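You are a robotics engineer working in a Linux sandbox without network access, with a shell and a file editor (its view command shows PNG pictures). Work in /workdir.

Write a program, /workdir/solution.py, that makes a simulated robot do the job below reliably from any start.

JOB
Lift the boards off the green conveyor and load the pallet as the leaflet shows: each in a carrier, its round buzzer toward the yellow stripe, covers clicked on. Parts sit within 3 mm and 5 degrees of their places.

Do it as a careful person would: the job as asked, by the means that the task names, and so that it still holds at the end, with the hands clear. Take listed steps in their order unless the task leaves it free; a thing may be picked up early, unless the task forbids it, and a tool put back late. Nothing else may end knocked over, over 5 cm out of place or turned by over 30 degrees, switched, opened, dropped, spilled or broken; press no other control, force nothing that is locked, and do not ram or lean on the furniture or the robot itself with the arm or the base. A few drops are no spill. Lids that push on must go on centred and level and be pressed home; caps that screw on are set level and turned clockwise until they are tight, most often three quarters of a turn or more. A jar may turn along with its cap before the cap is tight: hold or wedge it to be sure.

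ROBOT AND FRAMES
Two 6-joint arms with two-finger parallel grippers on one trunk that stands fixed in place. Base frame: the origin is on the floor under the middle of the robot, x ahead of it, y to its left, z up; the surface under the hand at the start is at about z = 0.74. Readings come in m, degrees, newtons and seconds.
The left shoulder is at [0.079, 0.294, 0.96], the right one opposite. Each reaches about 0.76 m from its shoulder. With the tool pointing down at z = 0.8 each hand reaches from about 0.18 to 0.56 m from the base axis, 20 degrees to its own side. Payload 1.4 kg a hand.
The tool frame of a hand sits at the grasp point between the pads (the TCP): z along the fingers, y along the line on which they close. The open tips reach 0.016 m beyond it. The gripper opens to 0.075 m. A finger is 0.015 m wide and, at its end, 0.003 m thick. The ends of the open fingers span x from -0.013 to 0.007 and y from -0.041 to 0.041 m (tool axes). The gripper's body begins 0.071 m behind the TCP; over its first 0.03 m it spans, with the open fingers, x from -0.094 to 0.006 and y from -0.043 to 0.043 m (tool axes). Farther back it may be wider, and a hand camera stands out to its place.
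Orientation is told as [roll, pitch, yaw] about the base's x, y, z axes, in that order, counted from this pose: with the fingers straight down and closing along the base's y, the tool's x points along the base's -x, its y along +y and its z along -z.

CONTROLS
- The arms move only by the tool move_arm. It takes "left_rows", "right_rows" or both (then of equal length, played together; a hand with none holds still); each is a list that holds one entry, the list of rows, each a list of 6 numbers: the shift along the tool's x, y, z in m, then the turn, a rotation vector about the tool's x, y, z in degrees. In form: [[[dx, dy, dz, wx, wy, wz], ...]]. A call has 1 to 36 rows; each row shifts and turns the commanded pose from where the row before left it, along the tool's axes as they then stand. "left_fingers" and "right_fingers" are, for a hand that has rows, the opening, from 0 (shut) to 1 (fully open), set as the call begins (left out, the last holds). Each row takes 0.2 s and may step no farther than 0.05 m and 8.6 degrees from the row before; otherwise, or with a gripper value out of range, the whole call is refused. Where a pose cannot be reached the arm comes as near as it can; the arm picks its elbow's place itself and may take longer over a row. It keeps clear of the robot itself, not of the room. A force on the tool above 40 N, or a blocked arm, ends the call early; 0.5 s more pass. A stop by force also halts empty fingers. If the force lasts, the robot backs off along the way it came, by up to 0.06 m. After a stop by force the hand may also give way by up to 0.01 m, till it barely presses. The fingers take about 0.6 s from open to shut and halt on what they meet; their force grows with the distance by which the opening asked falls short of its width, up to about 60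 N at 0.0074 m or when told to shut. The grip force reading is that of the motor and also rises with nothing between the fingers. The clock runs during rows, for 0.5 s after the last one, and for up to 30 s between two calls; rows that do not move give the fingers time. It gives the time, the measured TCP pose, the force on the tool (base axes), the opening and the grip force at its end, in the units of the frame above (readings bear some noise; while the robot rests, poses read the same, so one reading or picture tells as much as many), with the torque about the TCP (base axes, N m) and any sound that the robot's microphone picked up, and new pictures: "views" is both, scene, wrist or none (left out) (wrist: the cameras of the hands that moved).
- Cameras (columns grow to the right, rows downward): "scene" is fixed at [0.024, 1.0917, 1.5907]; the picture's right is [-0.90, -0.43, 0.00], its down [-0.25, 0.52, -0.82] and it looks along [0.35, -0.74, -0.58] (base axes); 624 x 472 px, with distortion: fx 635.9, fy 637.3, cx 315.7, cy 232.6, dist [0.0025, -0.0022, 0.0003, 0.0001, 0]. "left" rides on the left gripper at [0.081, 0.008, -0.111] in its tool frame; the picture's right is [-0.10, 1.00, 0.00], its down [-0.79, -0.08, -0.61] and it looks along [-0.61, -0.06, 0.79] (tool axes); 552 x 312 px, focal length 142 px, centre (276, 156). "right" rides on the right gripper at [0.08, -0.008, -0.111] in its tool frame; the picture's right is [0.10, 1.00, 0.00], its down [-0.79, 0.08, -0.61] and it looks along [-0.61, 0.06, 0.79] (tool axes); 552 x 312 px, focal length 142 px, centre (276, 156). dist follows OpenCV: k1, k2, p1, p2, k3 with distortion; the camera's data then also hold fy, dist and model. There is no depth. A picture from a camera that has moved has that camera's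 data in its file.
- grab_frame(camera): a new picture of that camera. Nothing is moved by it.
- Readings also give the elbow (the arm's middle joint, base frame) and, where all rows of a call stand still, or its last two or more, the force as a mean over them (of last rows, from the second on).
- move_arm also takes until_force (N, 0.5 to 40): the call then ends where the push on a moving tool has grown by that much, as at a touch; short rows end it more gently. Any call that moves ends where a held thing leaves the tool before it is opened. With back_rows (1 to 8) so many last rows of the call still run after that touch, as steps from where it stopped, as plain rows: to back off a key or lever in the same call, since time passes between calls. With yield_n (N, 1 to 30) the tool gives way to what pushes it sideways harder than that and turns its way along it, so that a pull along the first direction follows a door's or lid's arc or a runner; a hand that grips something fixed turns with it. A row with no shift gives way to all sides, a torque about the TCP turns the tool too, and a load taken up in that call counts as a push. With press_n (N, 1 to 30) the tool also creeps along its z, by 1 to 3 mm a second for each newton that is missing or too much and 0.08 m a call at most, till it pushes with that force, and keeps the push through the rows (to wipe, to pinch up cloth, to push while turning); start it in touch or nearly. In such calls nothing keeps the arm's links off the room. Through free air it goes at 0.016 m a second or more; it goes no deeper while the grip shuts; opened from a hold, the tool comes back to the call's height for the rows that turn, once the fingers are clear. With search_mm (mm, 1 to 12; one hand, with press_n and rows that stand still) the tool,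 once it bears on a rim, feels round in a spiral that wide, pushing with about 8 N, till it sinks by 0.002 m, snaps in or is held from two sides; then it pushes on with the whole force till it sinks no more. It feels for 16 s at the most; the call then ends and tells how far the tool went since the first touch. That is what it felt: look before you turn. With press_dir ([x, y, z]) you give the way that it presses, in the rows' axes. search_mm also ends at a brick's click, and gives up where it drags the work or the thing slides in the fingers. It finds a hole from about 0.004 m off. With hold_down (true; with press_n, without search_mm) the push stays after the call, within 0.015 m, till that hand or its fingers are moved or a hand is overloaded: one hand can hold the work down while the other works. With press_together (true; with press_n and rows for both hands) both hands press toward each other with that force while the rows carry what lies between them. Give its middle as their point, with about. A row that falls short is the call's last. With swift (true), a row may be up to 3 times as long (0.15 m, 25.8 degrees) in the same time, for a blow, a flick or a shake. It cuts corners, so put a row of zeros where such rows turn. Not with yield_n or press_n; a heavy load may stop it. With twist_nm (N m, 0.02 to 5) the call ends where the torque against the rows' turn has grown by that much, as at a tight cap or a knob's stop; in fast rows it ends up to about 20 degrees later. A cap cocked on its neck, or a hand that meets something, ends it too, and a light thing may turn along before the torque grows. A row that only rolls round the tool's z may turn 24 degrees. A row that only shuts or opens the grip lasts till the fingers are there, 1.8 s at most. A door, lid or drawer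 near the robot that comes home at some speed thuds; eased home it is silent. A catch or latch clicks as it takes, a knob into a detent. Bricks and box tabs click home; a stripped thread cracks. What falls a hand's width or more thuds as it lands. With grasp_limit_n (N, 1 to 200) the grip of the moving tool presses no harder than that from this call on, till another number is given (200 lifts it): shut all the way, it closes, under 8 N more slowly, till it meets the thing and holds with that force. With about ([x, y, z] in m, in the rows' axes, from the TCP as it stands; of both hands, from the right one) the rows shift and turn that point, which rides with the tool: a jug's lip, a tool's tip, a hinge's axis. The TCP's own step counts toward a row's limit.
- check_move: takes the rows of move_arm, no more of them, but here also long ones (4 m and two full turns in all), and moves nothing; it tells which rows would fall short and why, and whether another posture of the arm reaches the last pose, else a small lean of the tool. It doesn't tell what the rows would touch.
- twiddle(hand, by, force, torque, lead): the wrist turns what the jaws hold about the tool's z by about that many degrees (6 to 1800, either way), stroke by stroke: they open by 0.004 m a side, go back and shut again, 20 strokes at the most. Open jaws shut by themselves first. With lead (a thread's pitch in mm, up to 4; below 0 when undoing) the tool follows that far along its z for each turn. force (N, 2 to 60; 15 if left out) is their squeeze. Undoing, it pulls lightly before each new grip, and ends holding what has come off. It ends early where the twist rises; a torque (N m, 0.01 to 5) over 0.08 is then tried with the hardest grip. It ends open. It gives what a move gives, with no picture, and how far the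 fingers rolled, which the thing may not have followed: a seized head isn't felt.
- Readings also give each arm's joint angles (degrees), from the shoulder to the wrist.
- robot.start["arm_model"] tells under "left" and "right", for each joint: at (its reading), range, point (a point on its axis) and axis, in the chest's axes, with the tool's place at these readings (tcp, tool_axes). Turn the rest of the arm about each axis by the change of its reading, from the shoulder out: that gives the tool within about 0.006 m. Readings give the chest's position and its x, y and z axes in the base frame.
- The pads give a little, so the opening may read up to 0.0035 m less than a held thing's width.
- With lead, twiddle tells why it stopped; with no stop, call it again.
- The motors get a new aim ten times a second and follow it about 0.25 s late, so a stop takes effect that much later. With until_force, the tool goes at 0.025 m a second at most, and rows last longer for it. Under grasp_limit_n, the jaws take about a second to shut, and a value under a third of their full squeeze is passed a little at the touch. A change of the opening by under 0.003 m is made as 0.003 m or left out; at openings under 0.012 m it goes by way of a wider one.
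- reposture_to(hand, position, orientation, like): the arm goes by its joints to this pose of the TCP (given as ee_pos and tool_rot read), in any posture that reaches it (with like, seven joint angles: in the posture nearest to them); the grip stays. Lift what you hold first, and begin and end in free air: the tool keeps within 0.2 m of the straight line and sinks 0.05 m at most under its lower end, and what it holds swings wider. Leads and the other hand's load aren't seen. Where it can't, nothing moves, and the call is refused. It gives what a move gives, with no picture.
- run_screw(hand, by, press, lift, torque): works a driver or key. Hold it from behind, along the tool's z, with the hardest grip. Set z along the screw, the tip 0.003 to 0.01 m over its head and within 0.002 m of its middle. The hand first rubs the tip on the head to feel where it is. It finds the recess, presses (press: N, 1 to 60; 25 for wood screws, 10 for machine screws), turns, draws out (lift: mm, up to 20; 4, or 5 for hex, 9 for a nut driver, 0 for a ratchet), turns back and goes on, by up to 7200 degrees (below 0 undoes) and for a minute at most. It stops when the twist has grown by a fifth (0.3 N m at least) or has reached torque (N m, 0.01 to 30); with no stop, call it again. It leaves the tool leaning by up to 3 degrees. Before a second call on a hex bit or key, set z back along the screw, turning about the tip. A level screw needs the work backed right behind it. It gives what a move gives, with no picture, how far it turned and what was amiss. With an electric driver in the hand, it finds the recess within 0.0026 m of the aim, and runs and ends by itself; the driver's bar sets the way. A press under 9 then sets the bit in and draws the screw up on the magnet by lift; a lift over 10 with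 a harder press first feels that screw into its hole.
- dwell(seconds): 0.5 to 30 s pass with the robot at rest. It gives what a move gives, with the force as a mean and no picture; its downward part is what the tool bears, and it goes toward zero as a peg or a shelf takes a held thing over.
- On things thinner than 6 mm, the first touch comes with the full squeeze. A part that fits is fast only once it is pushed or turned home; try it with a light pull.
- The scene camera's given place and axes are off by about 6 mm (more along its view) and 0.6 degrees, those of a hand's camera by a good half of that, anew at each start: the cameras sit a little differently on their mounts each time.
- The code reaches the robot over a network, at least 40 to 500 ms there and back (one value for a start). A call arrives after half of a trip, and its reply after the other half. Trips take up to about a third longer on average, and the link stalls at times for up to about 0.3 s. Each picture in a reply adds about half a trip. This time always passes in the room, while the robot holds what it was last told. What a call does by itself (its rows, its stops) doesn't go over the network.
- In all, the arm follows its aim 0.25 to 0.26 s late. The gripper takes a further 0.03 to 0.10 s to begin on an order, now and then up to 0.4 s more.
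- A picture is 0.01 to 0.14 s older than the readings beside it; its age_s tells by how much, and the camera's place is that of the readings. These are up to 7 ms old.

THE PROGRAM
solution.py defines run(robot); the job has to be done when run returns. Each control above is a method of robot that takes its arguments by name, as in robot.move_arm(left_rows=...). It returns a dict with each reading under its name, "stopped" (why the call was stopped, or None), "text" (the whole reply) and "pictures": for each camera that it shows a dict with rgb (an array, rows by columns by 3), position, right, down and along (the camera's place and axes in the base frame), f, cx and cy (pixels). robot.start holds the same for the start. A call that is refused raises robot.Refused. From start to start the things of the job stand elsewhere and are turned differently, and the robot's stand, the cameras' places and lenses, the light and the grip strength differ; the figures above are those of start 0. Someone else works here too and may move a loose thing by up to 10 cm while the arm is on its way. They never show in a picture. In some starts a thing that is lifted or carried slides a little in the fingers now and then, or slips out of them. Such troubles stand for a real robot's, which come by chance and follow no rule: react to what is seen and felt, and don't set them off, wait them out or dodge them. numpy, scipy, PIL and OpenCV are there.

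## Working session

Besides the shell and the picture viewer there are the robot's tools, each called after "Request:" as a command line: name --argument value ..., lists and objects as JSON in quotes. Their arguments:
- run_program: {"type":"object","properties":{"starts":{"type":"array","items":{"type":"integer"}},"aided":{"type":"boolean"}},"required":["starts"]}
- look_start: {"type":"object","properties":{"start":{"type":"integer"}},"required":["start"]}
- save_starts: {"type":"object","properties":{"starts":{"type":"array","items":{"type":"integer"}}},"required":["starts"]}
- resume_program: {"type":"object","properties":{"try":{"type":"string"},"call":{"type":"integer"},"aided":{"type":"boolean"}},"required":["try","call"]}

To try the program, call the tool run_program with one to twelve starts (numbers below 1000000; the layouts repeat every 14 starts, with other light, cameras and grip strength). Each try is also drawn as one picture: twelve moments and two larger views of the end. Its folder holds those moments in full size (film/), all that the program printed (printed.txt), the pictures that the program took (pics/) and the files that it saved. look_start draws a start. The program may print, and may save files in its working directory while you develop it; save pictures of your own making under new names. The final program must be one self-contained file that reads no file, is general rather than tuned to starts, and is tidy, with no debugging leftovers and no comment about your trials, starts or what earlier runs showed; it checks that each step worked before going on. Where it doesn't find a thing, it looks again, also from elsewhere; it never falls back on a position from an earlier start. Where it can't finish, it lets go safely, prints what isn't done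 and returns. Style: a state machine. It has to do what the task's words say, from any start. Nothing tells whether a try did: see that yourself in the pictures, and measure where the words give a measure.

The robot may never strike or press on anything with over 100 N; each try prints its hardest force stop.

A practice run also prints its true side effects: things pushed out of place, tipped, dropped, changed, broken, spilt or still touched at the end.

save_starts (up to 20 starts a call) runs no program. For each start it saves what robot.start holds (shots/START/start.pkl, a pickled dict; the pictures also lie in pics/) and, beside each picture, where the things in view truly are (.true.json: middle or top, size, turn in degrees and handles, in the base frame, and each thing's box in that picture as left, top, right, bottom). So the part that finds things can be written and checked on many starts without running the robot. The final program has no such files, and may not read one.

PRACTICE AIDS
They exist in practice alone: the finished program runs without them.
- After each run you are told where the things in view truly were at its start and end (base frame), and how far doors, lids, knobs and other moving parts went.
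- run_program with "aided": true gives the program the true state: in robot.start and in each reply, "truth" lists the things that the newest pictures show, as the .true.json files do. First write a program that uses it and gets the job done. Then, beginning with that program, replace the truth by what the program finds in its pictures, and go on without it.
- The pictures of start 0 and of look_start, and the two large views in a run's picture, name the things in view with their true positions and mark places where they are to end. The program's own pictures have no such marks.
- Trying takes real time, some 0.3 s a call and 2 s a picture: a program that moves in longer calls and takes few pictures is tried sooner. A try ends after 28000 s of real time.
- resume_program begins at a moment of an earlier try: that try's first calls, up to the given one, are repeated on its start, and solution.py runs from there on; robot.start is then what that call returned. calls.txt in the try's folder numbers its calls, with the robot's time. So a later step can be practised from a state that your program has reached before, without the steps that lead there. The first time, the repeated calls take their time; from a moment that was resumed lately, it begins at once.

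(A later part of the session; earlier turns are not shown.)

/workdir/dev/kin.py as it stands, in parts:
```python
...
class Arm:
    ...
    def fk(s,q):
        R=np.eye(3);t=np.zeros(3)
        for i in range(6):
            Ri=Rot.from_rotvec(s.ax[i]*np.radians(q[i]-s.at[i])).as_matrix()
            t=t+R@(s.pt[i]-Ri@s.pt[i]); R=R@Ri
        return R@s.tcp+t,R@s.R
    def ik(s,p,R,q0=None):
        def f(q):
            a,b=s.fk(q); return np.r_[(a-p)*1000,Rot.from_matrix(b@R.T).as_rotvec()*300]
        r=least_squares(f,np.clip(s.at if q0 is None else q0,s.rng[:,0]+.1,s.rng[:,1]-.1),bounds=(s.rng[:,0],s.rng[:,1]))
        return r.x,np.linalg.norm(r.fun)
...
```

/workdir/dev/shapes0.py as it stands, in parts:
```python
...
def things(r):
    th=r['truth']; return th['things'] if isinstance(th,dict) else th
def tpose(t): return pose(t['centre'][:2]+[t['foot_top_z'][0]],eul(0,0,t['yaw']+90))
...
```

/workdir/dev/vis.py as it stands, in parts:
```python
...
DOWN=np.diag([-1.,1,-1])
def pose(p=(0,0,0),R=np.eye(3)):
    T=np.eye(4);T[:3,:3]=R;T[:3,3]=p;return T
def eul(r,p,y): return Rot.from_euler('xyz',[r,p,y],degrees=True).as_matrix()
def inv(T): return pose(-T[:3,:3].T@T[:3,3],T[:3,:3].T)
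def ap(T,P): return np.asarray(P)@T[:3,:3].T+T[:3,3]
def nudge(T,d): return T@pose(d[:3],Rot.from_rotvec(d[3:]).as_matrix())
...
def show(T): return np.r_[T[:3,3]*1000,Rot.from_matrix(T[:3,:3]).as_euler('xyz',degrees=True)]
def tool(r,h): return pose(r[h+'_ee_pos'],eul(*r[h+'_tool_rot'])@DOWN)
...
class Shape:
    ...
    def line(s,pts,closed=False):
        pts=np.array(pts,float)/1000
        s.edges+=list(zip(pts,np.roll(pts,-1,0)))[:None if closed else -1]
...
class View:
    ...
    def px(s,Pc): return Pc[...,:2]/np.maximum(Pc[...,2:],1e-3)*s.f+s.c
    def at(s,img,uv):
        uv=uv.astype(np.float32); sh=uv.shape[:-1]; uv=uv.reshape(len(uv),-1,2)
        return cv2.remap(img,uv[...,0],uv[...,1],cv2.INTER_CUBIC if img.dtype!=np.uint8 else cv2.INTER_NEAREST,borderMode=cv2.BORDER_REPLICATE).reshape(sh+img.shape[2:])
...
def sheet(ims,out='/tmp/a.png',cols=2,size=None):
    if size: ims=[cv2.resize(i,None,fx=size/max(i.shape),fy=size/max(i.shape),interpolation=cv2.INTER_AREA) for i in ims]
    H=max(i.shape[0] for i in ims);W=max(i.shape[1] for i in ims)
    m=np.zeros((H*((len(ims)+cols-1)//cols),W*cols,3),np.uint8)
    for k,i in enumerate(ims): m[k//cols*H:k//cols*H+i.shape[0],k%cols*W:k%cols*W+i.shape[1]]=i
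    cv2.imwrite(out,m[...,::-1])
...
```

View /tmp/carrier.png

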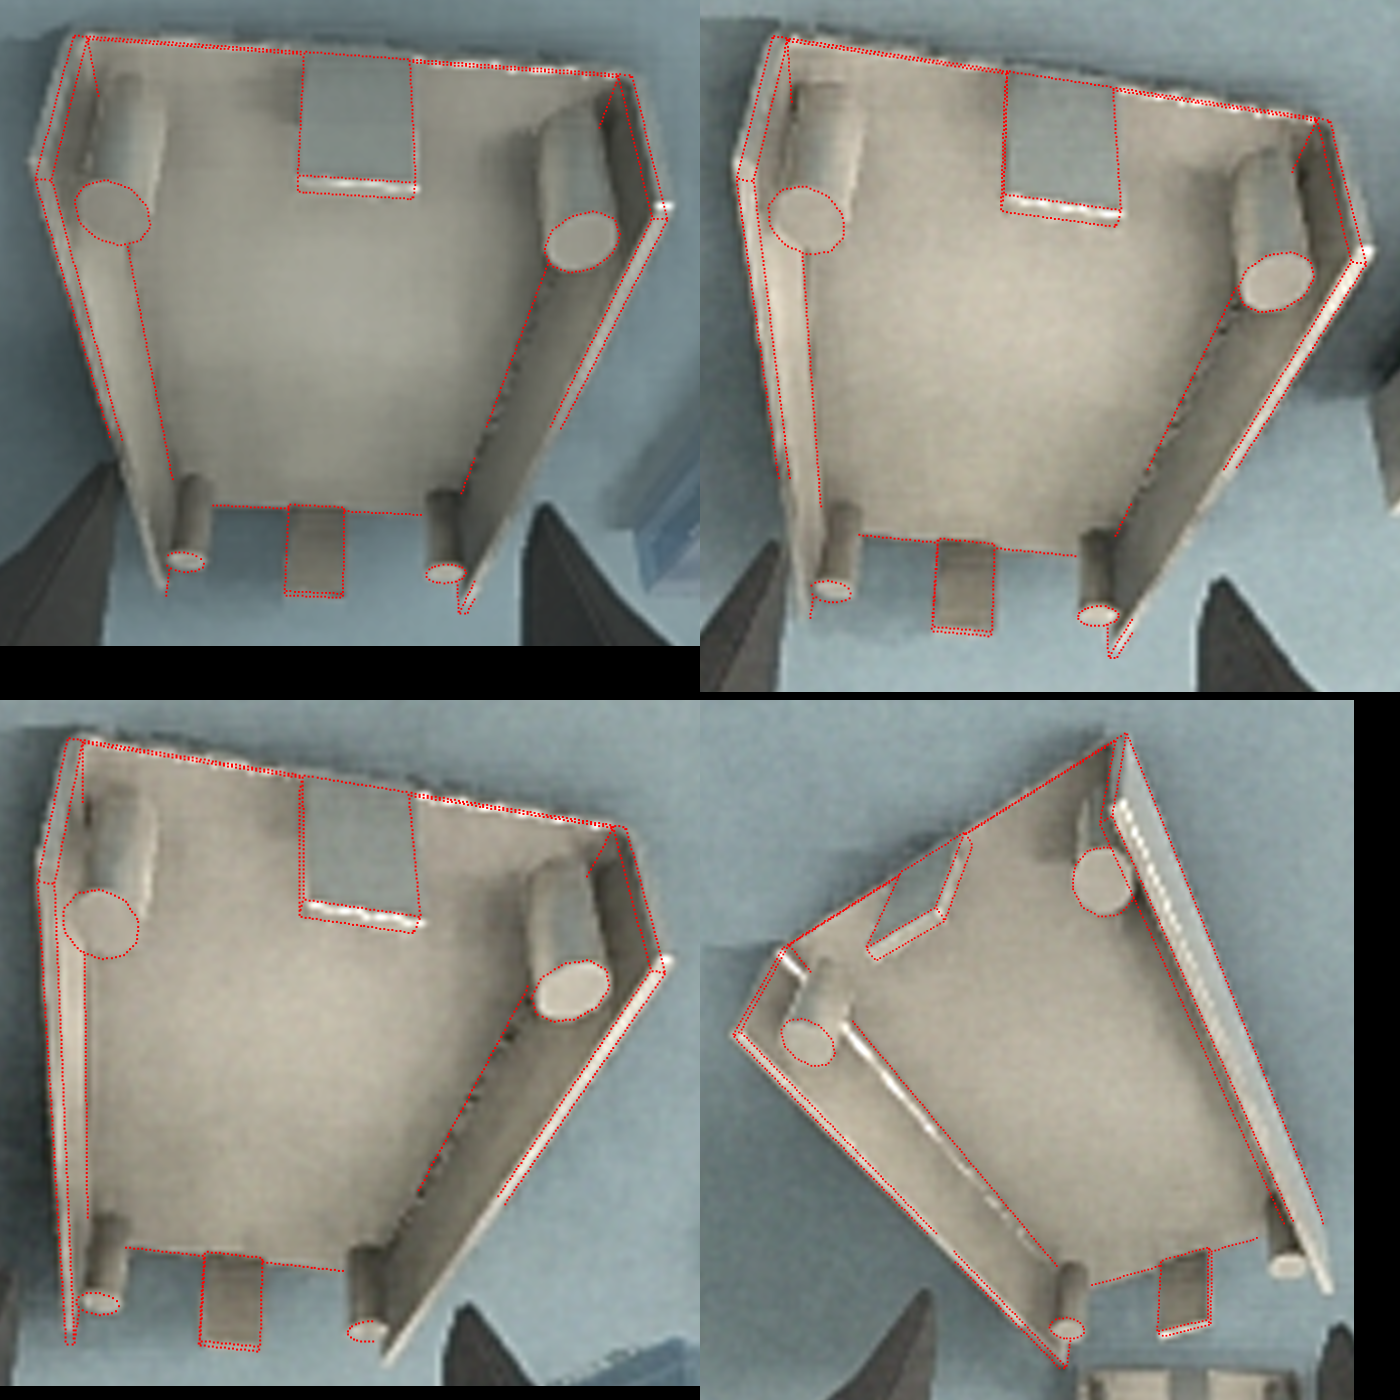

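View /tmp/cover.png

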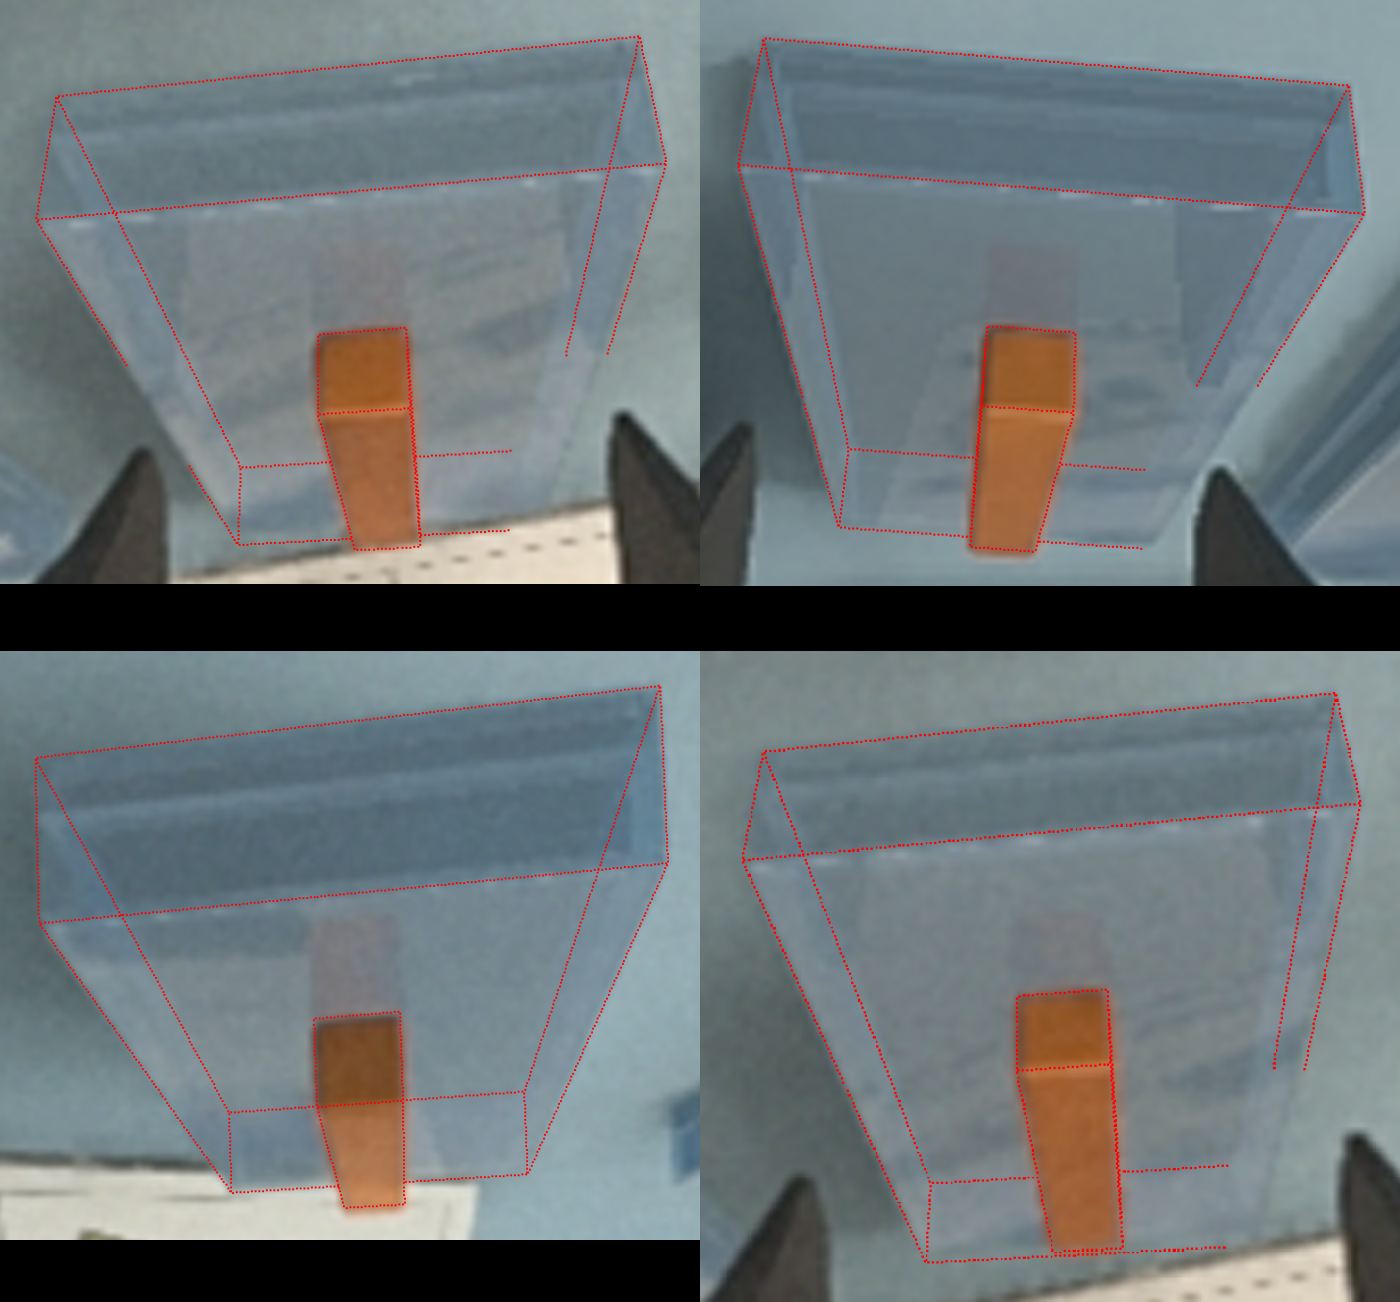

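```bash
cd /workdir/dev; cat > t6.py <<'EOF'
from shapes0 import *
import kin
from scipy.optimize import least_squares
obs=pickle.load(open('palobs2.pkl','rb'))
for s in(3,12):
  log=pickle.load(open(f'../runs/005_start{s}/log.pkl','rb'))
  for h in('left','right'):
    A=kin.Arm(log[0]['arm_model'][h]); Q=lambda r:np.array(r[h+'_joint angles'])[A.idx]
    rs=[r for r in log[1:] if r['hand']==h]
    e=np.array([show(inv(pose(*A.fk(Q(r))))@tool(r,h)) for r in rs]); print(s,h,'fk-read',e.mean(0),e.std(0))
    X=np.array([show(inv(tool(r,h))@View(r['pictures'][h]).T) for r in rs if h in r['pictures']]); print(' mount',X.mean(0),X.std(0))
    if s==3:
      qp=Q(log[0])
      for r in rs[:16]:
        qc,_=A.ik(r['cmd'][:3,3],r['cmd'][:3,:3],Q(r)); qr,_=A.ik(tool(r,h)[:3,3],tool(r,h)[:3,:3],Q(r)); print('  lag',qc-qr,'moved',(qr-qp).round(0)); qp=qr
    o=[x for x in obs if x[3]==s and x[5]==h]
    def res(x):
        out=[]
        for v,T,_,_,i,_,Tp in o:
            r=log[i]; q=Q(r); Tt=tool(r,h)
            Tw=pose(*A.fk(q+x[:6]))@inv(pose(*A.fk(q)))@nudge(v.T,x[6:12]*[1e-3,1e-3,1e-3,.01745,.01745,.01745])
            Tp2=nudge(Tp,[x[12]/1e3,x[13]/1e3,0,0,0,x[14]*.01745])
            Xc=inv(v.T)@Tt
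            out.append(show(inv(Tw@Xc)@Tp2@inv(T)@Xc))
        return np.array(out)
    f=least_squares(lambda x:np.r_[(res(x)/[.5,.5,.5,.2,.2,.2]).ravel(),x/([2]*6+[3]*3+[.4]*3+[.4,.4,.3])],np.zeros(15))
    print('  x',f.x,'\n  res',res(f.x).std(0))
EOF
python3 t6.py
```

```text
3 left fk-read [ 0.02  0.   -0.05  0.    0.    0.01] [0.25 0.26 0.25 0.05 0.05 0.05]
 mount [  80.42    7.93 -109.86  -37.79    0.01   95.58] [0.27 0.21 0.2  0.04 0.04 0.03]
  lag [ 0.18 -0.18  0.31 -0.66  0.1   0.98] moved [29. -2.  4. -2. -0. 27.]
  lag [ 0.15  0.58 -1.04 -0.54  0.96  0.68] moved [ 44.  19.  12. -55.  12.  39.]
  lag [ 0.37  1.22  0.17  1.29 -0.76  0.68] moved [  1.  45. -91.  67. -13.  22.]
  lag [ 0.28 -1.48  0.76 -0.96  0.4  -0.95] moved [ -0. -31.  64. -38.   3. -24.]
  lag [ 0.05  2.62 -3.13  2.32  0.4   1.01] moved [ 10.  24. -53.  37.   1.  23.]
  lag [ 0.15 -1.78  0.06 -0.32  0.25 -0.71] moved [-13.  -1.  10.  -8.   1. -24.]
  lag [-0.15  0.78 -0.06  0.28  0.77  0.98] moved [18. -0. -7. -5. 15. 33.]
  lag [-0.12 -1.63  0.48  0.41 -0.92 -0.95] moved [-10.  -7.  23.   1. -22.  -7.]
  lag [ 0.19  1.28 -0.28  0.27  0.85 -0.47] moved [  4.   7. -26.   5.  11.  -1.]
  lag [-0.2  -1.05  0.43 -0.52  0.54 -0.62] moved [ -3. -36.  67. -41.   5. -17.]
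  lag [ 0.03  1.45 -1.15  1.15  0.76  1.  ] moved [ 13.  27. -51.  30.   9.  39.]
  lag [-0.25  1.53 -1.34  0.88 -0.63 -0.82] moved [-2.  6. -8.  1. -5. -2.]
  lag [-0.32 -1.5   0.99 -1.19 -0.67 -1.17] moved [ -7. -33.  57. -37.  -0. -36.]
  lag [-0.1   1.34 -1.15  1.2  -0.75 -0.93] moved [-28.  20. -39.  20. -12. -23.]
  lag [-0.28  1.3  -1.31  1.23 -0.56 -0.73] moved [ -1.  18. -25.  17.  -2.  -1.]
  lag [-0.35  0.32  0.53 -5.36  0.41 -0.95] moved [  0. -11.  27. -30.   2.  -1.]
  x [ 0.93 -0.26  1.08 -2.63  0.46 -1.16  2.02 -3.25 -1.75 -0.41  0.18  0.08  1.02 -0.81 -0.75] 
  res [1.14 0.73 1.09 0.17 0.22 0.19]
3 right fk-read [ 0.07 -0.05 -0.09 -0.01 -0.    0.01] [0.31 0.3  0.25 0.05 0.06 0.05]
 mount [  80.57   -8.09 -111.01  -37.78   -0.01   84.37] [0.18 0.18 0.13 0.03 0.03 0.03]
  lag [ 0.28 -0.96  1.06 -0.58 -0.19  0.68] moved [18. -1.  4. -3. -0. 17.]
  lag [ 0.    0.47  0.41  0.38 -0.54  0.42] moved [ 47.  59. -70.   4.  -2.  35.]
  lag [-0.05 -1.88  0.5  -0.35  0.63 -0.57] moved [ -7.  -9.  21.  -4.   4. -10.]
  lag [-0.27  1.58 -1.71  1.11  0.73  0.67] moved [ 20.   7. -20.  -3.  14.  32.]
  lag [-0.23  1.26 -1.19  0.98 -0.82  0.45] moved [ -5.   7.  -8.  10. -10.   1.]
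  lag [-0.11 -1.19  0.34 -1.31  0.74 -0.69] moved [ -2. -39.  74. -44.   4. -17.]
  lag [-0.08  1.57 -1.35  1.52 -0.71 -0.59] moved [ -8.  27. -57.  41.  -5.  -2.]
  lag [ 0.01  1.14 -0.43 -0.46 -0.42  0.73] moved [  6.  11. -14.  -2.  -1.  16.]
  lag [-0.08  0.52  0.93 -0.31  0.6  -0.57] moved [ 5.  0. -3.  2.  1. -9.]
  lag [-0.07 -1.22  0.2  -0.37 -0.64 -0.66] moved [-15. -25.  45. -13.  -1.  -6.]
  lag [ 0.08  1.34 -1.05  0.71 -0.43  0.69] moved [ 16.   8. -11.   1.  -2.  20.]
  lag [-0.02 -1.34  0.67 -0.87 -0.2  -0.67] moved [-15. -15.  22. -22.   2. -27.]
  lag [ 0.07  1.31 -1.35  1.    0.61  0.98] moved [  8.  16. -20.  18.   5.  23.]
  lag [-0.17 -1.64 -0.5  -0.14  0.39 -0.63] moved [-15.  -1.  -7.  -0.   4.  -7.]
  lag [-0.12  2.   -3.16  1.98 -0.76 -0.62] moved [ -3.  14. -21.  12.  -5.  -1.]
  lag [ 0.23 -1.98  0.83 -1.22  0.75 -0.4 ] moved [  1.  -8.  26. -31.  10.  -2.]
  x [-0.54  0.56  0.62 -0.2  -0.21 -2.75 -1.7   0.6  -2.01 -0.35 -0.28 -0.26 -0.39 -0.2  -0.28] 
  res [0.76 0.54 0.64 0.19 0.22 0.16]
12 left fk-read [ 0.03  0.06 -0.08 -0.   -0.01 -0.01] [0.3  0.27 0.2  0.04 0.06 0.05]
 mount [  80.51    8.13 -110.14  -37.79    0.     95.58] [0.28 0.14 0.16 0.03 0.03 0.03]
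  x [-0.49  0.74  0.13  0.08  0.05  0.66 -4.93 -0.76  5.15 -0.66 -0.21  0.05 -0.46  0.19  0.38] 
  res [0.86 0.53 0.68 0.23 0.25 0.21]
12 right fk-read [-0.06 -0.03 -0.06 -0.02  0.   -0.  ] [0.28 0.25 0.25 0.04 0.05 0.06]
 mount [  80.31   -8.17 -110.94  -37.78   -0.01   84.39] [0.13 0.19 0.17 0.03 0.03 0.03]
  x [-0.29  0.55  0.43 -0.68  0.12  1.14  1.15  3.08 -0.29 -0.52 -0.35 -0.27  0.06  0.11 -0.17] 
  res [0.69 0.5  0.41 0.12 0.18 0.14]
```

```bash
cd /workdir; cat > solution.py <<'EOF'
import sys; sys.path.insert(0,'/workdir/dev')
from vis import *
import kin
def rows_to(A,B,step=0.03,ang=6):
    rv=Rot.from_matrix(A[:3,:3].T@B[:3,:3]).as_rotvec(); dp=B[:3,3]-A[:3,3]
    n=int(max(1,np.ceil(np.linalg.norm(dp)/step),np.ceil(np.degrees(np.linalg.norm(rv))/ang)))
    rows=[];R=A[:3,:3]
    for i in range(n):
        rows.append([*(R.T@dp/n),*np.degrees(rv/n)]); R=R@Rot.from_rotvec(rv/n).as_matrix()
    return [[float(x) for x in r] for r in rows]
def run(robot):
    out=[]
    cmd={h:tool(robot.start,h) for h in('left','right')}
    arm={h:kin.Arm(robot.start['arm_model'][h]) for h in cmd}
    def go(h,T,still=0):
        r=robot.move_arm(**{h+'_rows':[rows_to(cmd[h],T)+[[0]*6]*still]}); cmd[h]=T; return r
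    for h,T in(('left',pose((.43,0,.88),eul(0,-20,0)@DOWN)),('right',pose((.40,-.15,.88),eul(0,0,0)@DOWN))):
        A=arm[h]; q0,_=A.ik(T[:3,3],T[:3,:3]); go(h,T,3)
        seq=list(np.arange(0,3,.25))+list(np.arange(3,-3,-.25))+list(np.arange(-3,2,.25))+[2,2,2,2.1,2.2,2.3,2.4,2.5,3.5,3.5,3.5,-2,-2,-2,-2,2,2,2,-3,-3,-3]
        rec=[]
        for a in seq:
            qc=q0+a*np.array([.3,1,1,1,.7,.7]); r=go(h,pose(*A.fk(qc))); Tt=tool(r,h); q,_=A.ik(Tt[:3,3],Tt[:3,:3],qc)
            rec.append(np.r_[qc-q0,q-q0,r[h+'_force'],r['time_s']])
        out.append(np.array(rec))
        go(h,pose((.3,.35 if h=='left' else -.35,.95),DOWN))
    pickle.dump(out,open('log.pkl','wb'))
EOF
python3 -c "import matplotlib; print(matplotlib.__version__)"
```

```text
Traceback (most recent call last):
  File "<string>", line 1, in <module>
    import matplotlib; print(matplotlib.__version__)
    ^^^^^^^^^^^^^^^^^
ModuleNotFoundError: No module named 'matplotlib'
```

Request:
run_program --starts '[3,5]' --aided true

```text
start 3: the program ran to its end; ended at 173 s after 158 calls; force stops 0; side effects: none; picture: runs/006_start3/film.png
truly, at the start (base frame, m): board pallet middle [0.408, 0.0, 0.751], turned -85.0 degrees; aluminium board carrier middle [0.461, -0.255, 0.753], turned -88.0 degrees; aluminium board carrier middle [0.529, -0.347, 0.753], turned -82.0 degrees; aluminium board carrier middle [0.387, -0.392, 0.753], turned -57.0 degrees; green controller board middle [0.523, 0.368, 0.805], turned -85.0 degrees; blue controller board middle [0.522, 0.512, 0.805], turned -97.0 degrees; green controller board middle [0.534, 0.274, 0.805], turned -93.0 degrees; transit cover middle [0.596, 0.157, 0.758], turned -96.0 degrees; transit cover middle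 [0.612, 0.016, 0.758], turned -66.0 degrees; transit cover middle [0.584, -0.118, 0.758], turned -105.0 degrees
truly, at the end (base frame, m): board pallet middle [0.408, 0.0, 0.751], turned -85.0 degrees; aluminium board carrier middle [0.461, -0.255, 0.753], turned -88.0 degrees; aluminium board carrier middle [0.529, -0.347, 0.753], turned -82.0 degrees; aluminium board carrier middle [0.387, -0.392, 0.753], turned -57.0 degrees; green controller board middle [0.523, 0.368, 0.805], turned -85.0 degrees; blue controller board middle [0.522, 0.512, 0.805], turned -97.0 degrees; green controller board middle [0.534, 0.274, 0.805], turned -93.0 degrees; transit cover middle [0.596, 0.157, 0.758], turned -96.0 degrees; transit cover middle [0.612, 0.016, 0.758], turned -66.0 degrees; transit cover middle [0.584, -0.118, 0.758], turned -105.0 degrees

start 5: the program ran to its end; ended at 157 s after 158 calls; force stops 0; side effects: none; picture: runs/006_start5/film.png
truly, at the start (base frame, m): board pallet middle [0.461, -0.018, 0.751], turned -89.0 degrees; aluminium board carrier middle [0.459, -0.244, 0.753], turned -102.0 degrees; aluminium board carrier middle [0.532, -0.345, 0.753], turned -92.0 degrees; aluminium board carrier middle [0.46, -0.465, 0.753], turned -104.0 degrees; green controller board middle [0.521, 0.364, 0.805], turned -84.0 degrees; blue controller board middle [0.516, 0.486, 0.805], turned -99.0 degrees; green controller board middle [0.512, 0.26, 0.805], turned -90.0 degrees; transit cover middle [0.61, 0.121, 0.758], turned -98.0 degrees; transit cover middle [0.61, 0.012, 0.758], turned -105.0 degrees; transit cover middle [0.609, -0.146, 0.758], turned -95.0 degrees
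truly, at the end (base frame, m): board pallet middle [0.461, -0.018, 0.751], turned -89.0 degrees; aluminium board carrier middle [0.459, -0.244, 0.753], turned -102.0 degrees; aluminium board carrier middle [0.532, -0.345, 0.753], turned -92.0 degrees; aluminium board carrier middle [0.46, -0.465, 0.753], turned -104.0 degrees; green controller board middle [0.521, 0.364, 0.805], turned -84.0 degrees; blue controller board middle [0.516, 0.486, 0.805], turned -99.0 degrees; green controller board middle [0.512, 0.26, 0.805], turned -90.0 degrees; transit cover middle [0.61, 0.121, 0.758], turned -98.0 degrees; transit cover middle [0.61, 0.012, 0.758], turned -105.0 degrees; transit cover middle [0.609, -0.146, 0.758], turned -95.0 degrees
```

```bash
cd /workdir/dev; cat > t7.py <<'EOF'
from vis import *
im=np.full((4*250,6*250,3),255,np.uint8)
for a,(s,k) in enumerate([(3,0),(3,1),(5,0),(5,1)]):
    R=pickle.load(open(f'../runs/006_start{s}/log.pkl','rb'))[k]
    for j in range(6):
        sc=32/[.3,1,1,1,.7,.7][j]; o=np.array([j*250+125,a*250+125])
        for g in range(-3,4):
            cv2.line(im,(o[0]+g*32,o[1]-115),(o[0]+g*32,o[1]+115),(225,)*3); cv2.line(im,(o[0]-115,o[1]+g*32),(o[0]+115,o[1]+g*32),(225,)*3)
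        P=(o+np.c_[R[:,j],-R[:,6+j]]*sc).round().astype(np.int32)
        cv2.polylines(im,[P[:56]],False,(255,0,0),1,cv2.LINE_AA);cv2.polylines(im,[P[55:]],False,(0,0,255),1,cv2.LINE_AA)
        for p in P: cv2.circle(im,tuple(int(x) for x in p),2,(0,0,0),-1)
    if a==0: print(np.c_[R[:,1],R[:,:6]-R[:,6:12],R[:,12:]][np.r_[8:14,30:38,52:77]])
cv2.imwrite('/tmp/a.png',im)
EOF
python3 t7.py
```

```text
[[ 2.    0.32  1.4   0.13  0.84  0.53  0.65 -0.6   0.2   1.5  14.2 ]
 [ 2.25  0.25  1.33  0.32  0.62  0.33  0.6  -1.4   1.    0.6  15.2 ]
 [ 2.5   0.33  1.5   0.42  0.72  0.52  0.61  0.2   1.    0.3  16.4 ]
 [ 2.75  0.3   1.43  0.4   0.86  0.35  0.63  0.7   0.7   1.1  17.5 ]
 [ 3.    0.37  1.43  0.38  0.91  0.62  0.77  0.   -1.    0.7  18.5 ]
 [ 2.75  0.32  0.78  0.17  0.1   0.44  0.55 -1.9   1.7   0.3  19.5 ]
 [-1.5  -0.3  -1.95 -0.65 -0.55 -0.5  -0.61  0.4  -1.1  -0.6  36.4 ]
 [-1.75 -0.21 -2.11 -0.27 -0.74 -0.52 -0.64 -0.2  -0.3  -1.2  37.4 ]
 [-2.   -0.24 -1.67 -0.61 -0.63 -0.48 -0.74  0.3  -0.9  -0.5  38.4 ]
 [-2.25 -0.31 -1.85 -0.81 -0.66 -0.54 -0.83  0.9  -0.1  -1.1  39.4 ]
 [-2.5  -0.31 -2.   -0.24 -0.97 -0.59 -0.54  0.1   0.1  -0.6  40.4 ]
 [-2.75 -0.28 -1.85 -0.41 -0.85 -0.5  -0.69  0.7  -1.2  -1.1  41.3 ]
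 [-3.   -0.33 -1.76 -0.72 -0.82 -0.62 -0.8   1.   -0.7  -1.3  42.4 ]
 [-2.75 -0.26 -1.27 -0.72 -0.29 -0.27 -0.57  0.6  -1.4   0.2  43.3 ]
 [ 1.    0.16  1.11  0.55  0.81  0.37  0.35 -0.9   0.    0.8  58.8 ]
 [ 1.25  0.19  1.1   0.74  0.67  0.48  0.43 -1.1   0.4   1.7  59.8 ]
 [ 1.5   0.3   1.3   0.42  0.79  0.7   0.67  0.1   0.8   0.8  60.8 ]
 [ 1.75  0.28  1.23  0.56  0.93  0.54  0.73  1.5  -0.1   1.7  61.8 ]
 [ 2.    0.29  1.42  0.22  1.17  0.56  0.71 -0.4   0.    1.1  62.8 ]
 [ 2.    0.3   1.39  0.18  1.09  0.55  0.68  0.6  -0.4   0.9  63.7 ]
 [ 2.    0.32  1.35  0.25  0.99  0.62  0.69 -0.1   0.2   0.8  64.8 ]
 [ 2.1   0.32  1.45  0.27  1.09  0.61  0.72  0.7  -0.3   0.5  65.7 ]
 [ 2.2   0.25  1.2   0.37  0.65  0.39  0.69 -0.4  -0.2   1.3  66.7 ]
 [ 2.3   0.3   1.07  0.53  0.49  0.42  0.7  -0.6   0.8   1.1  67.7 ]
 [ 2.4   0.32  1.19  0.49  0.71  0.49  0.76 -0.2   0.    0.9  68.7 ]
 [ 2.5   0.32  1.06  0.39  0.57  0.57  0.68 -0.7   1.4   0.3  69.7 ]
 [ 3.5   0.4   1.05  0.83  0.81  0.76  0.82  0.    1.4   0.4  70.7 ]
 [ 3.5   0.38  1.1   0.63  0.78  0.58  0.56  0.4   0.2   0.5  71.6 ]
 [ 3.5   0.39  1.03  0.73  0.67  0.64  0.57  0.1   0.5   0.8  72.6 ]
 [-2.   -0.39 -1.4  -0.67 -0.5  -1.04 -0.97  0.8  -0.6  -0.5  74.2 ]
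 [-2.   -0.37 -1.43 -0.57 -0.56 -0.86 -0.86 -1.1  -0.2  -1.4  75.2 ]
 [-2.   -0.39 -1.36 -0.66 -0.46 -0.93 -0.85 -0.1   0.   -1.1  76.2 ]
 [-2.   -0.39 -1.4  -0.58 -0.51 -0.93 -0.85  0.   -1.   -1.5  77.2 ]
 [ 2.    0.33  1.24  0.2   1.07  0.67  0.98  0.6  -0.3   0.6  78.6 ]
 [ 2.    0.27  1.26  0.07  0.94  0.4   0.77  0.6   0.3   0.1  79.6 ]
 [ 2.    0.29  1.22  0.14  0.85  0.47  0.78  0.2   0.7   0.5  80.6 ]
 [-3.   -0.53 -1.37 -0.76 -0.73 -0.95 -1.13  0.    0.4  -0.6  82.  ]
 [-3.   -0.48 -1.46 -0.37 -0.74 -0.72 -0.92 -1.   -0.3  -0.6  83.  ]
 [-3.   -0.44 -1.41 -0.42 -0.67 -0.62 -0.88 -1.    0.   -0.6  84.  ]]
```

View /tmp/a.png

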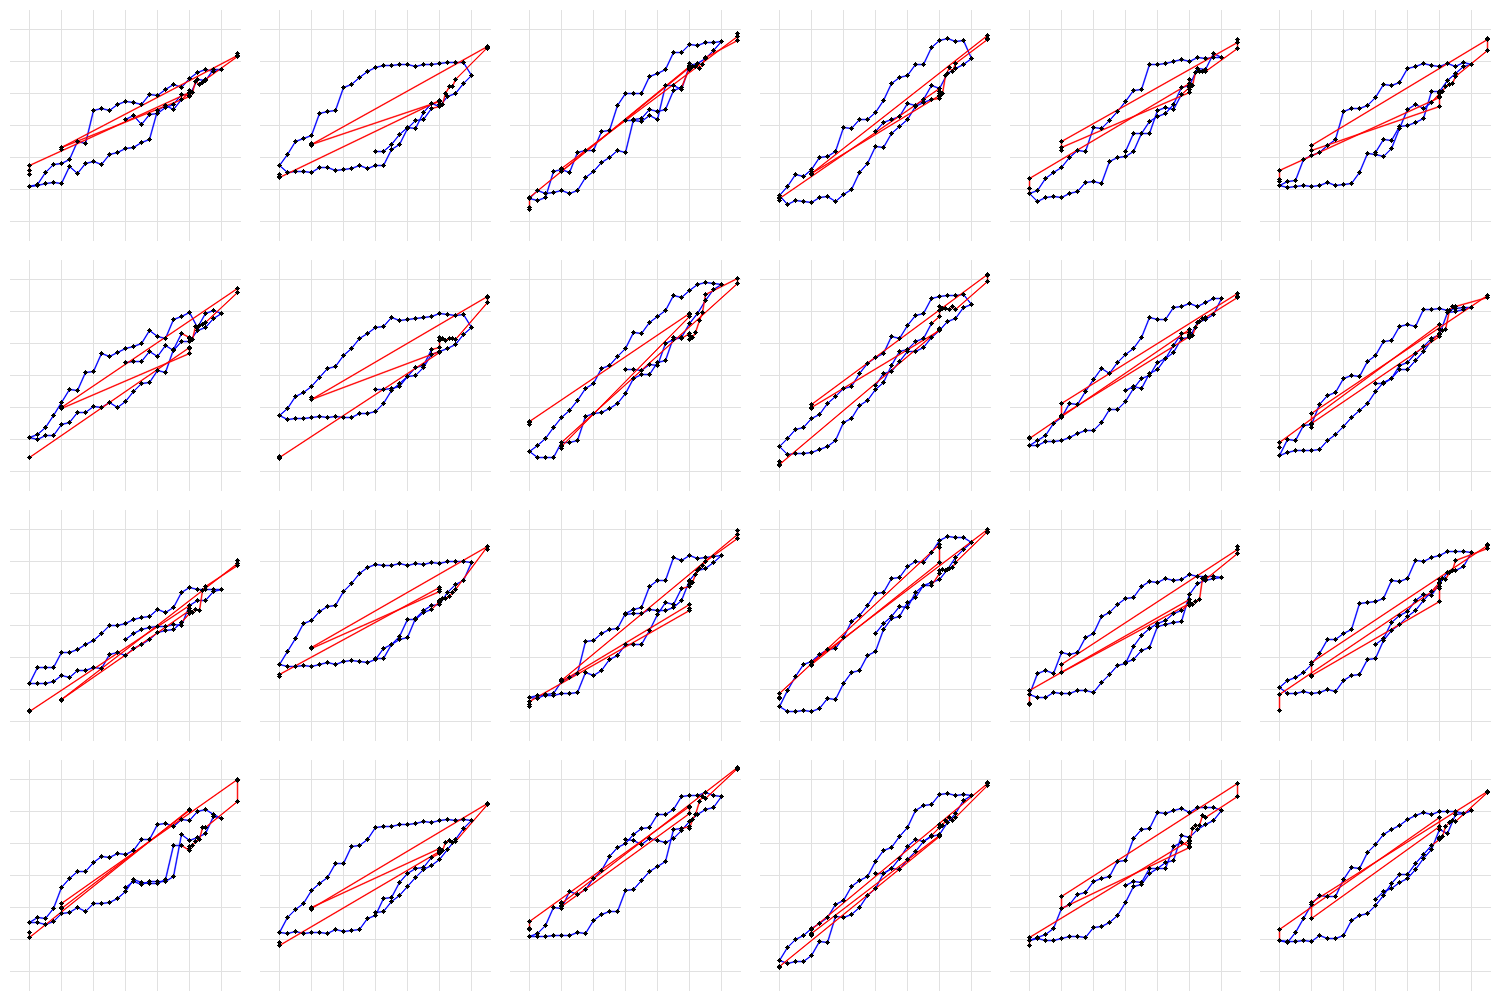

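```bash
cd /workdir/dev; cat > t8.py <<'EOF'
from shapes0 import *
L={s:pickle.load(open(f'../runs/005_start{s}/log.pkl','rb')) for s in(3,12)}
ims=[]
for s in(3,12):
    b=[(i,r) for i,r in enumerate(L[s][1:],1) if r['tag']=='board']
    for k in((1,6,7) if s==3 else (2,9,11)):
        i,r=b[k]; a=r['pictures']['left']['rgb'][10:150,205:345]
        ims.append(cv2.resize((255*(a/255)**.7).astype(np.uint8),None,fx=3.8,fy=3.8,interpolation=cv2.INTER_CUBIC))
sheet(ims,cols=3)
EOF
python3 t8.py
```

```text
(no output)
```

View /tmp/a.png

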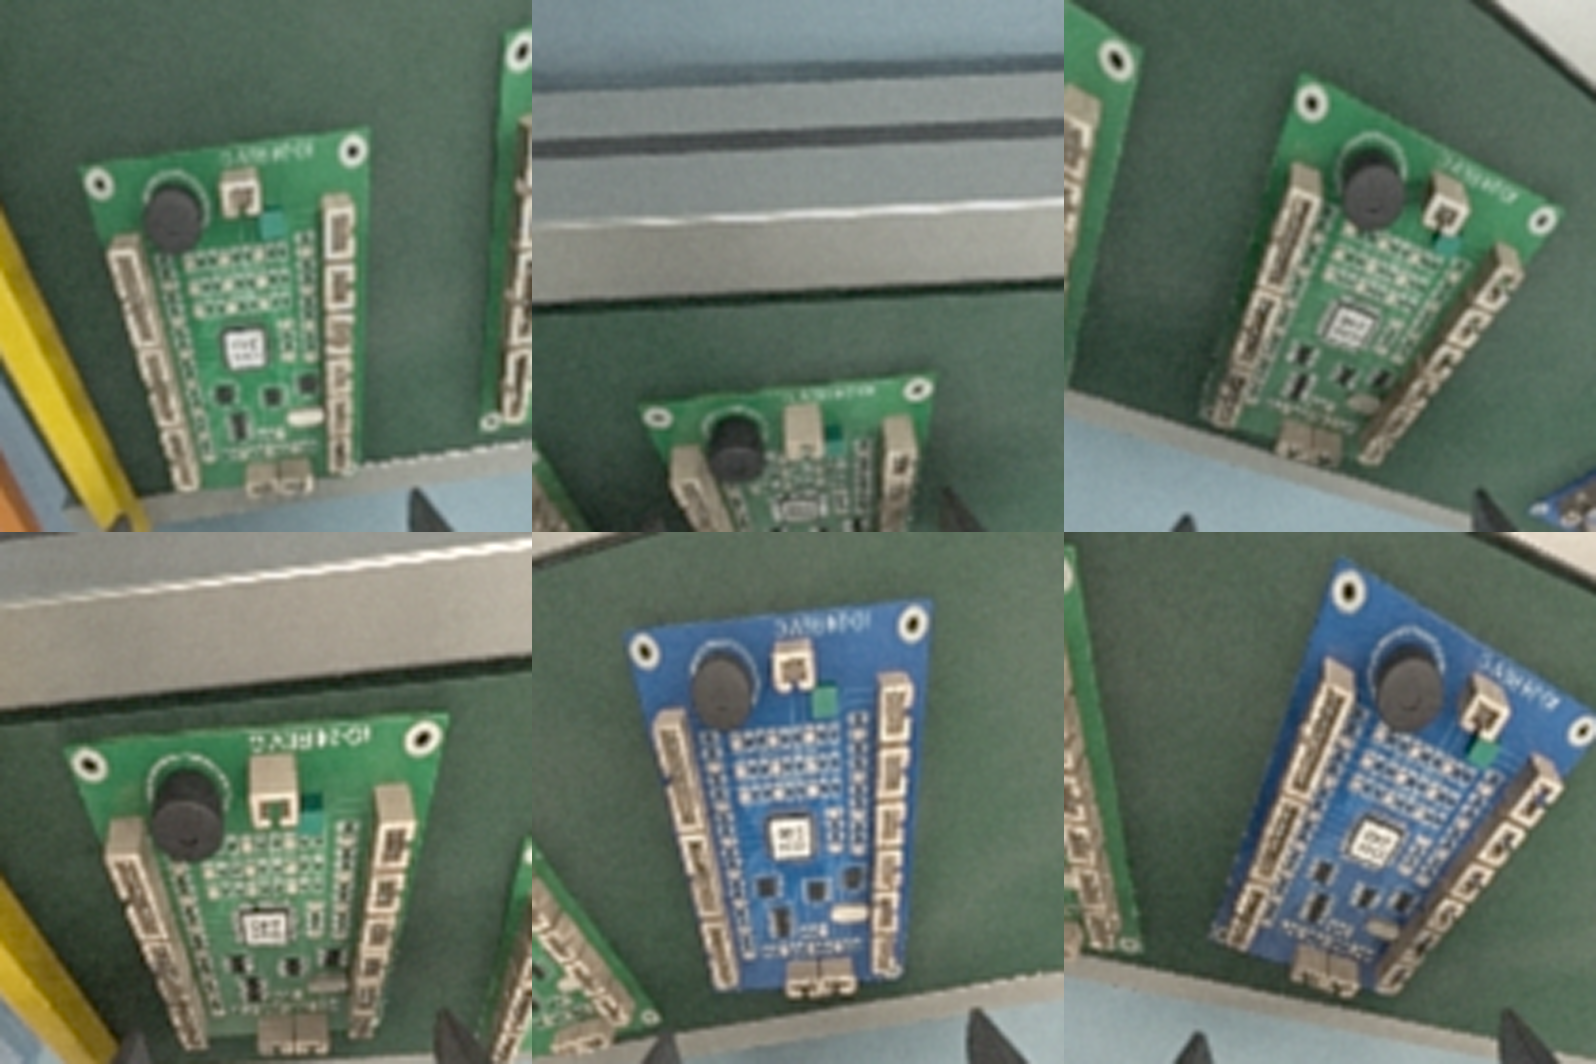

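```bash
cd /workdir/dev; cat > calib.py <<'EOF'
from shapes0 import *
import kin
from scipy.optimize import least_squares
def calibrate(s,h,log):
    obs=pickle.load(open('palobs2.pkl','rb'))
    A=kin.Arm(log[0]['arm_model'][h]); Q=lambda r:np.array(r[h+'_joint angles'])[A.idx]
    o=[x for x in obs if x[3]==s and x[5]==h]
    def cam(x,r,Tv): q=Q(r); return pose(*A.fk(q+x[:6]))@inv(pose(*A.fk(q)))@nudge(Tv,x[6:12]*[1e-3,1e-3,1e-3,.01745,.01745,.01745])
    def res(x):
        return np.array([show(inv(cam(x,log[i],v.T))@nudge(Tp,[x[12]/1e3,x[13]/1e3,0,0,0,x[14]*.01745])@inv(T)) for v,T,_,_,i,_,Tp in o])
    f=least_squares(lambda x:np.r_[(res(x)/[.5,.5,.5,.2,.2,.2]).ravel(),x/([2]*6+[3]*3+[.4]*3+[.4,.4,.3])],np.zeros(15))
    return lambda r,v:cam(f.x,r,v.T)
EOF
cat > t9.py <<'EOF'
from calib import *
ims=[]
def rect(v,Tco,z,k=7):
    X,Y=np.meshgrid(np.arange(-55,55,1/k),np.arange(-38,38,1/k),indexing='ij')
    im=v.at(v.rgb,v.px(ap(Tco,np.stack([X,Y,X*0+z],-1)/1000))); im=(255*(im.clip(0,255)/255)**.7).astype(np.uint8).copy()
    for g in range(-50,51,10):
        im[int((g+55)*k),::4]=(255,0,0)
        if abs(g)<38: im[::4,int((g+38)*k)]=(255,0,0)
    return im
for s,ks in((12,(9,)),(3,(5,))):
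    log=pickle.load(open(f'../runs/005_start{s}/log.pkl','rb')); cam=calibrate(s,'left',log)
    b=[r for r in log[1:] if r['tag']=='board']
    for k in ks:
        r=b[k]; v=View(r['pictures']['left']); Tc=cam(r,v)
        To=min([tpose(t) for t in things(r) if 'controller' in t['name']],key=lambda T:np.linalg.norm(T[:2,3]-r['cmd'][:2,3]))
        T=inv(Tc)@To
        ims+=[rect(v,T,2.5)]+([rect(v,T,10)] if s==12 else [])
sheet(ims,cols=3)
EOF
python3 t9.py
```

```text
(no output)
```

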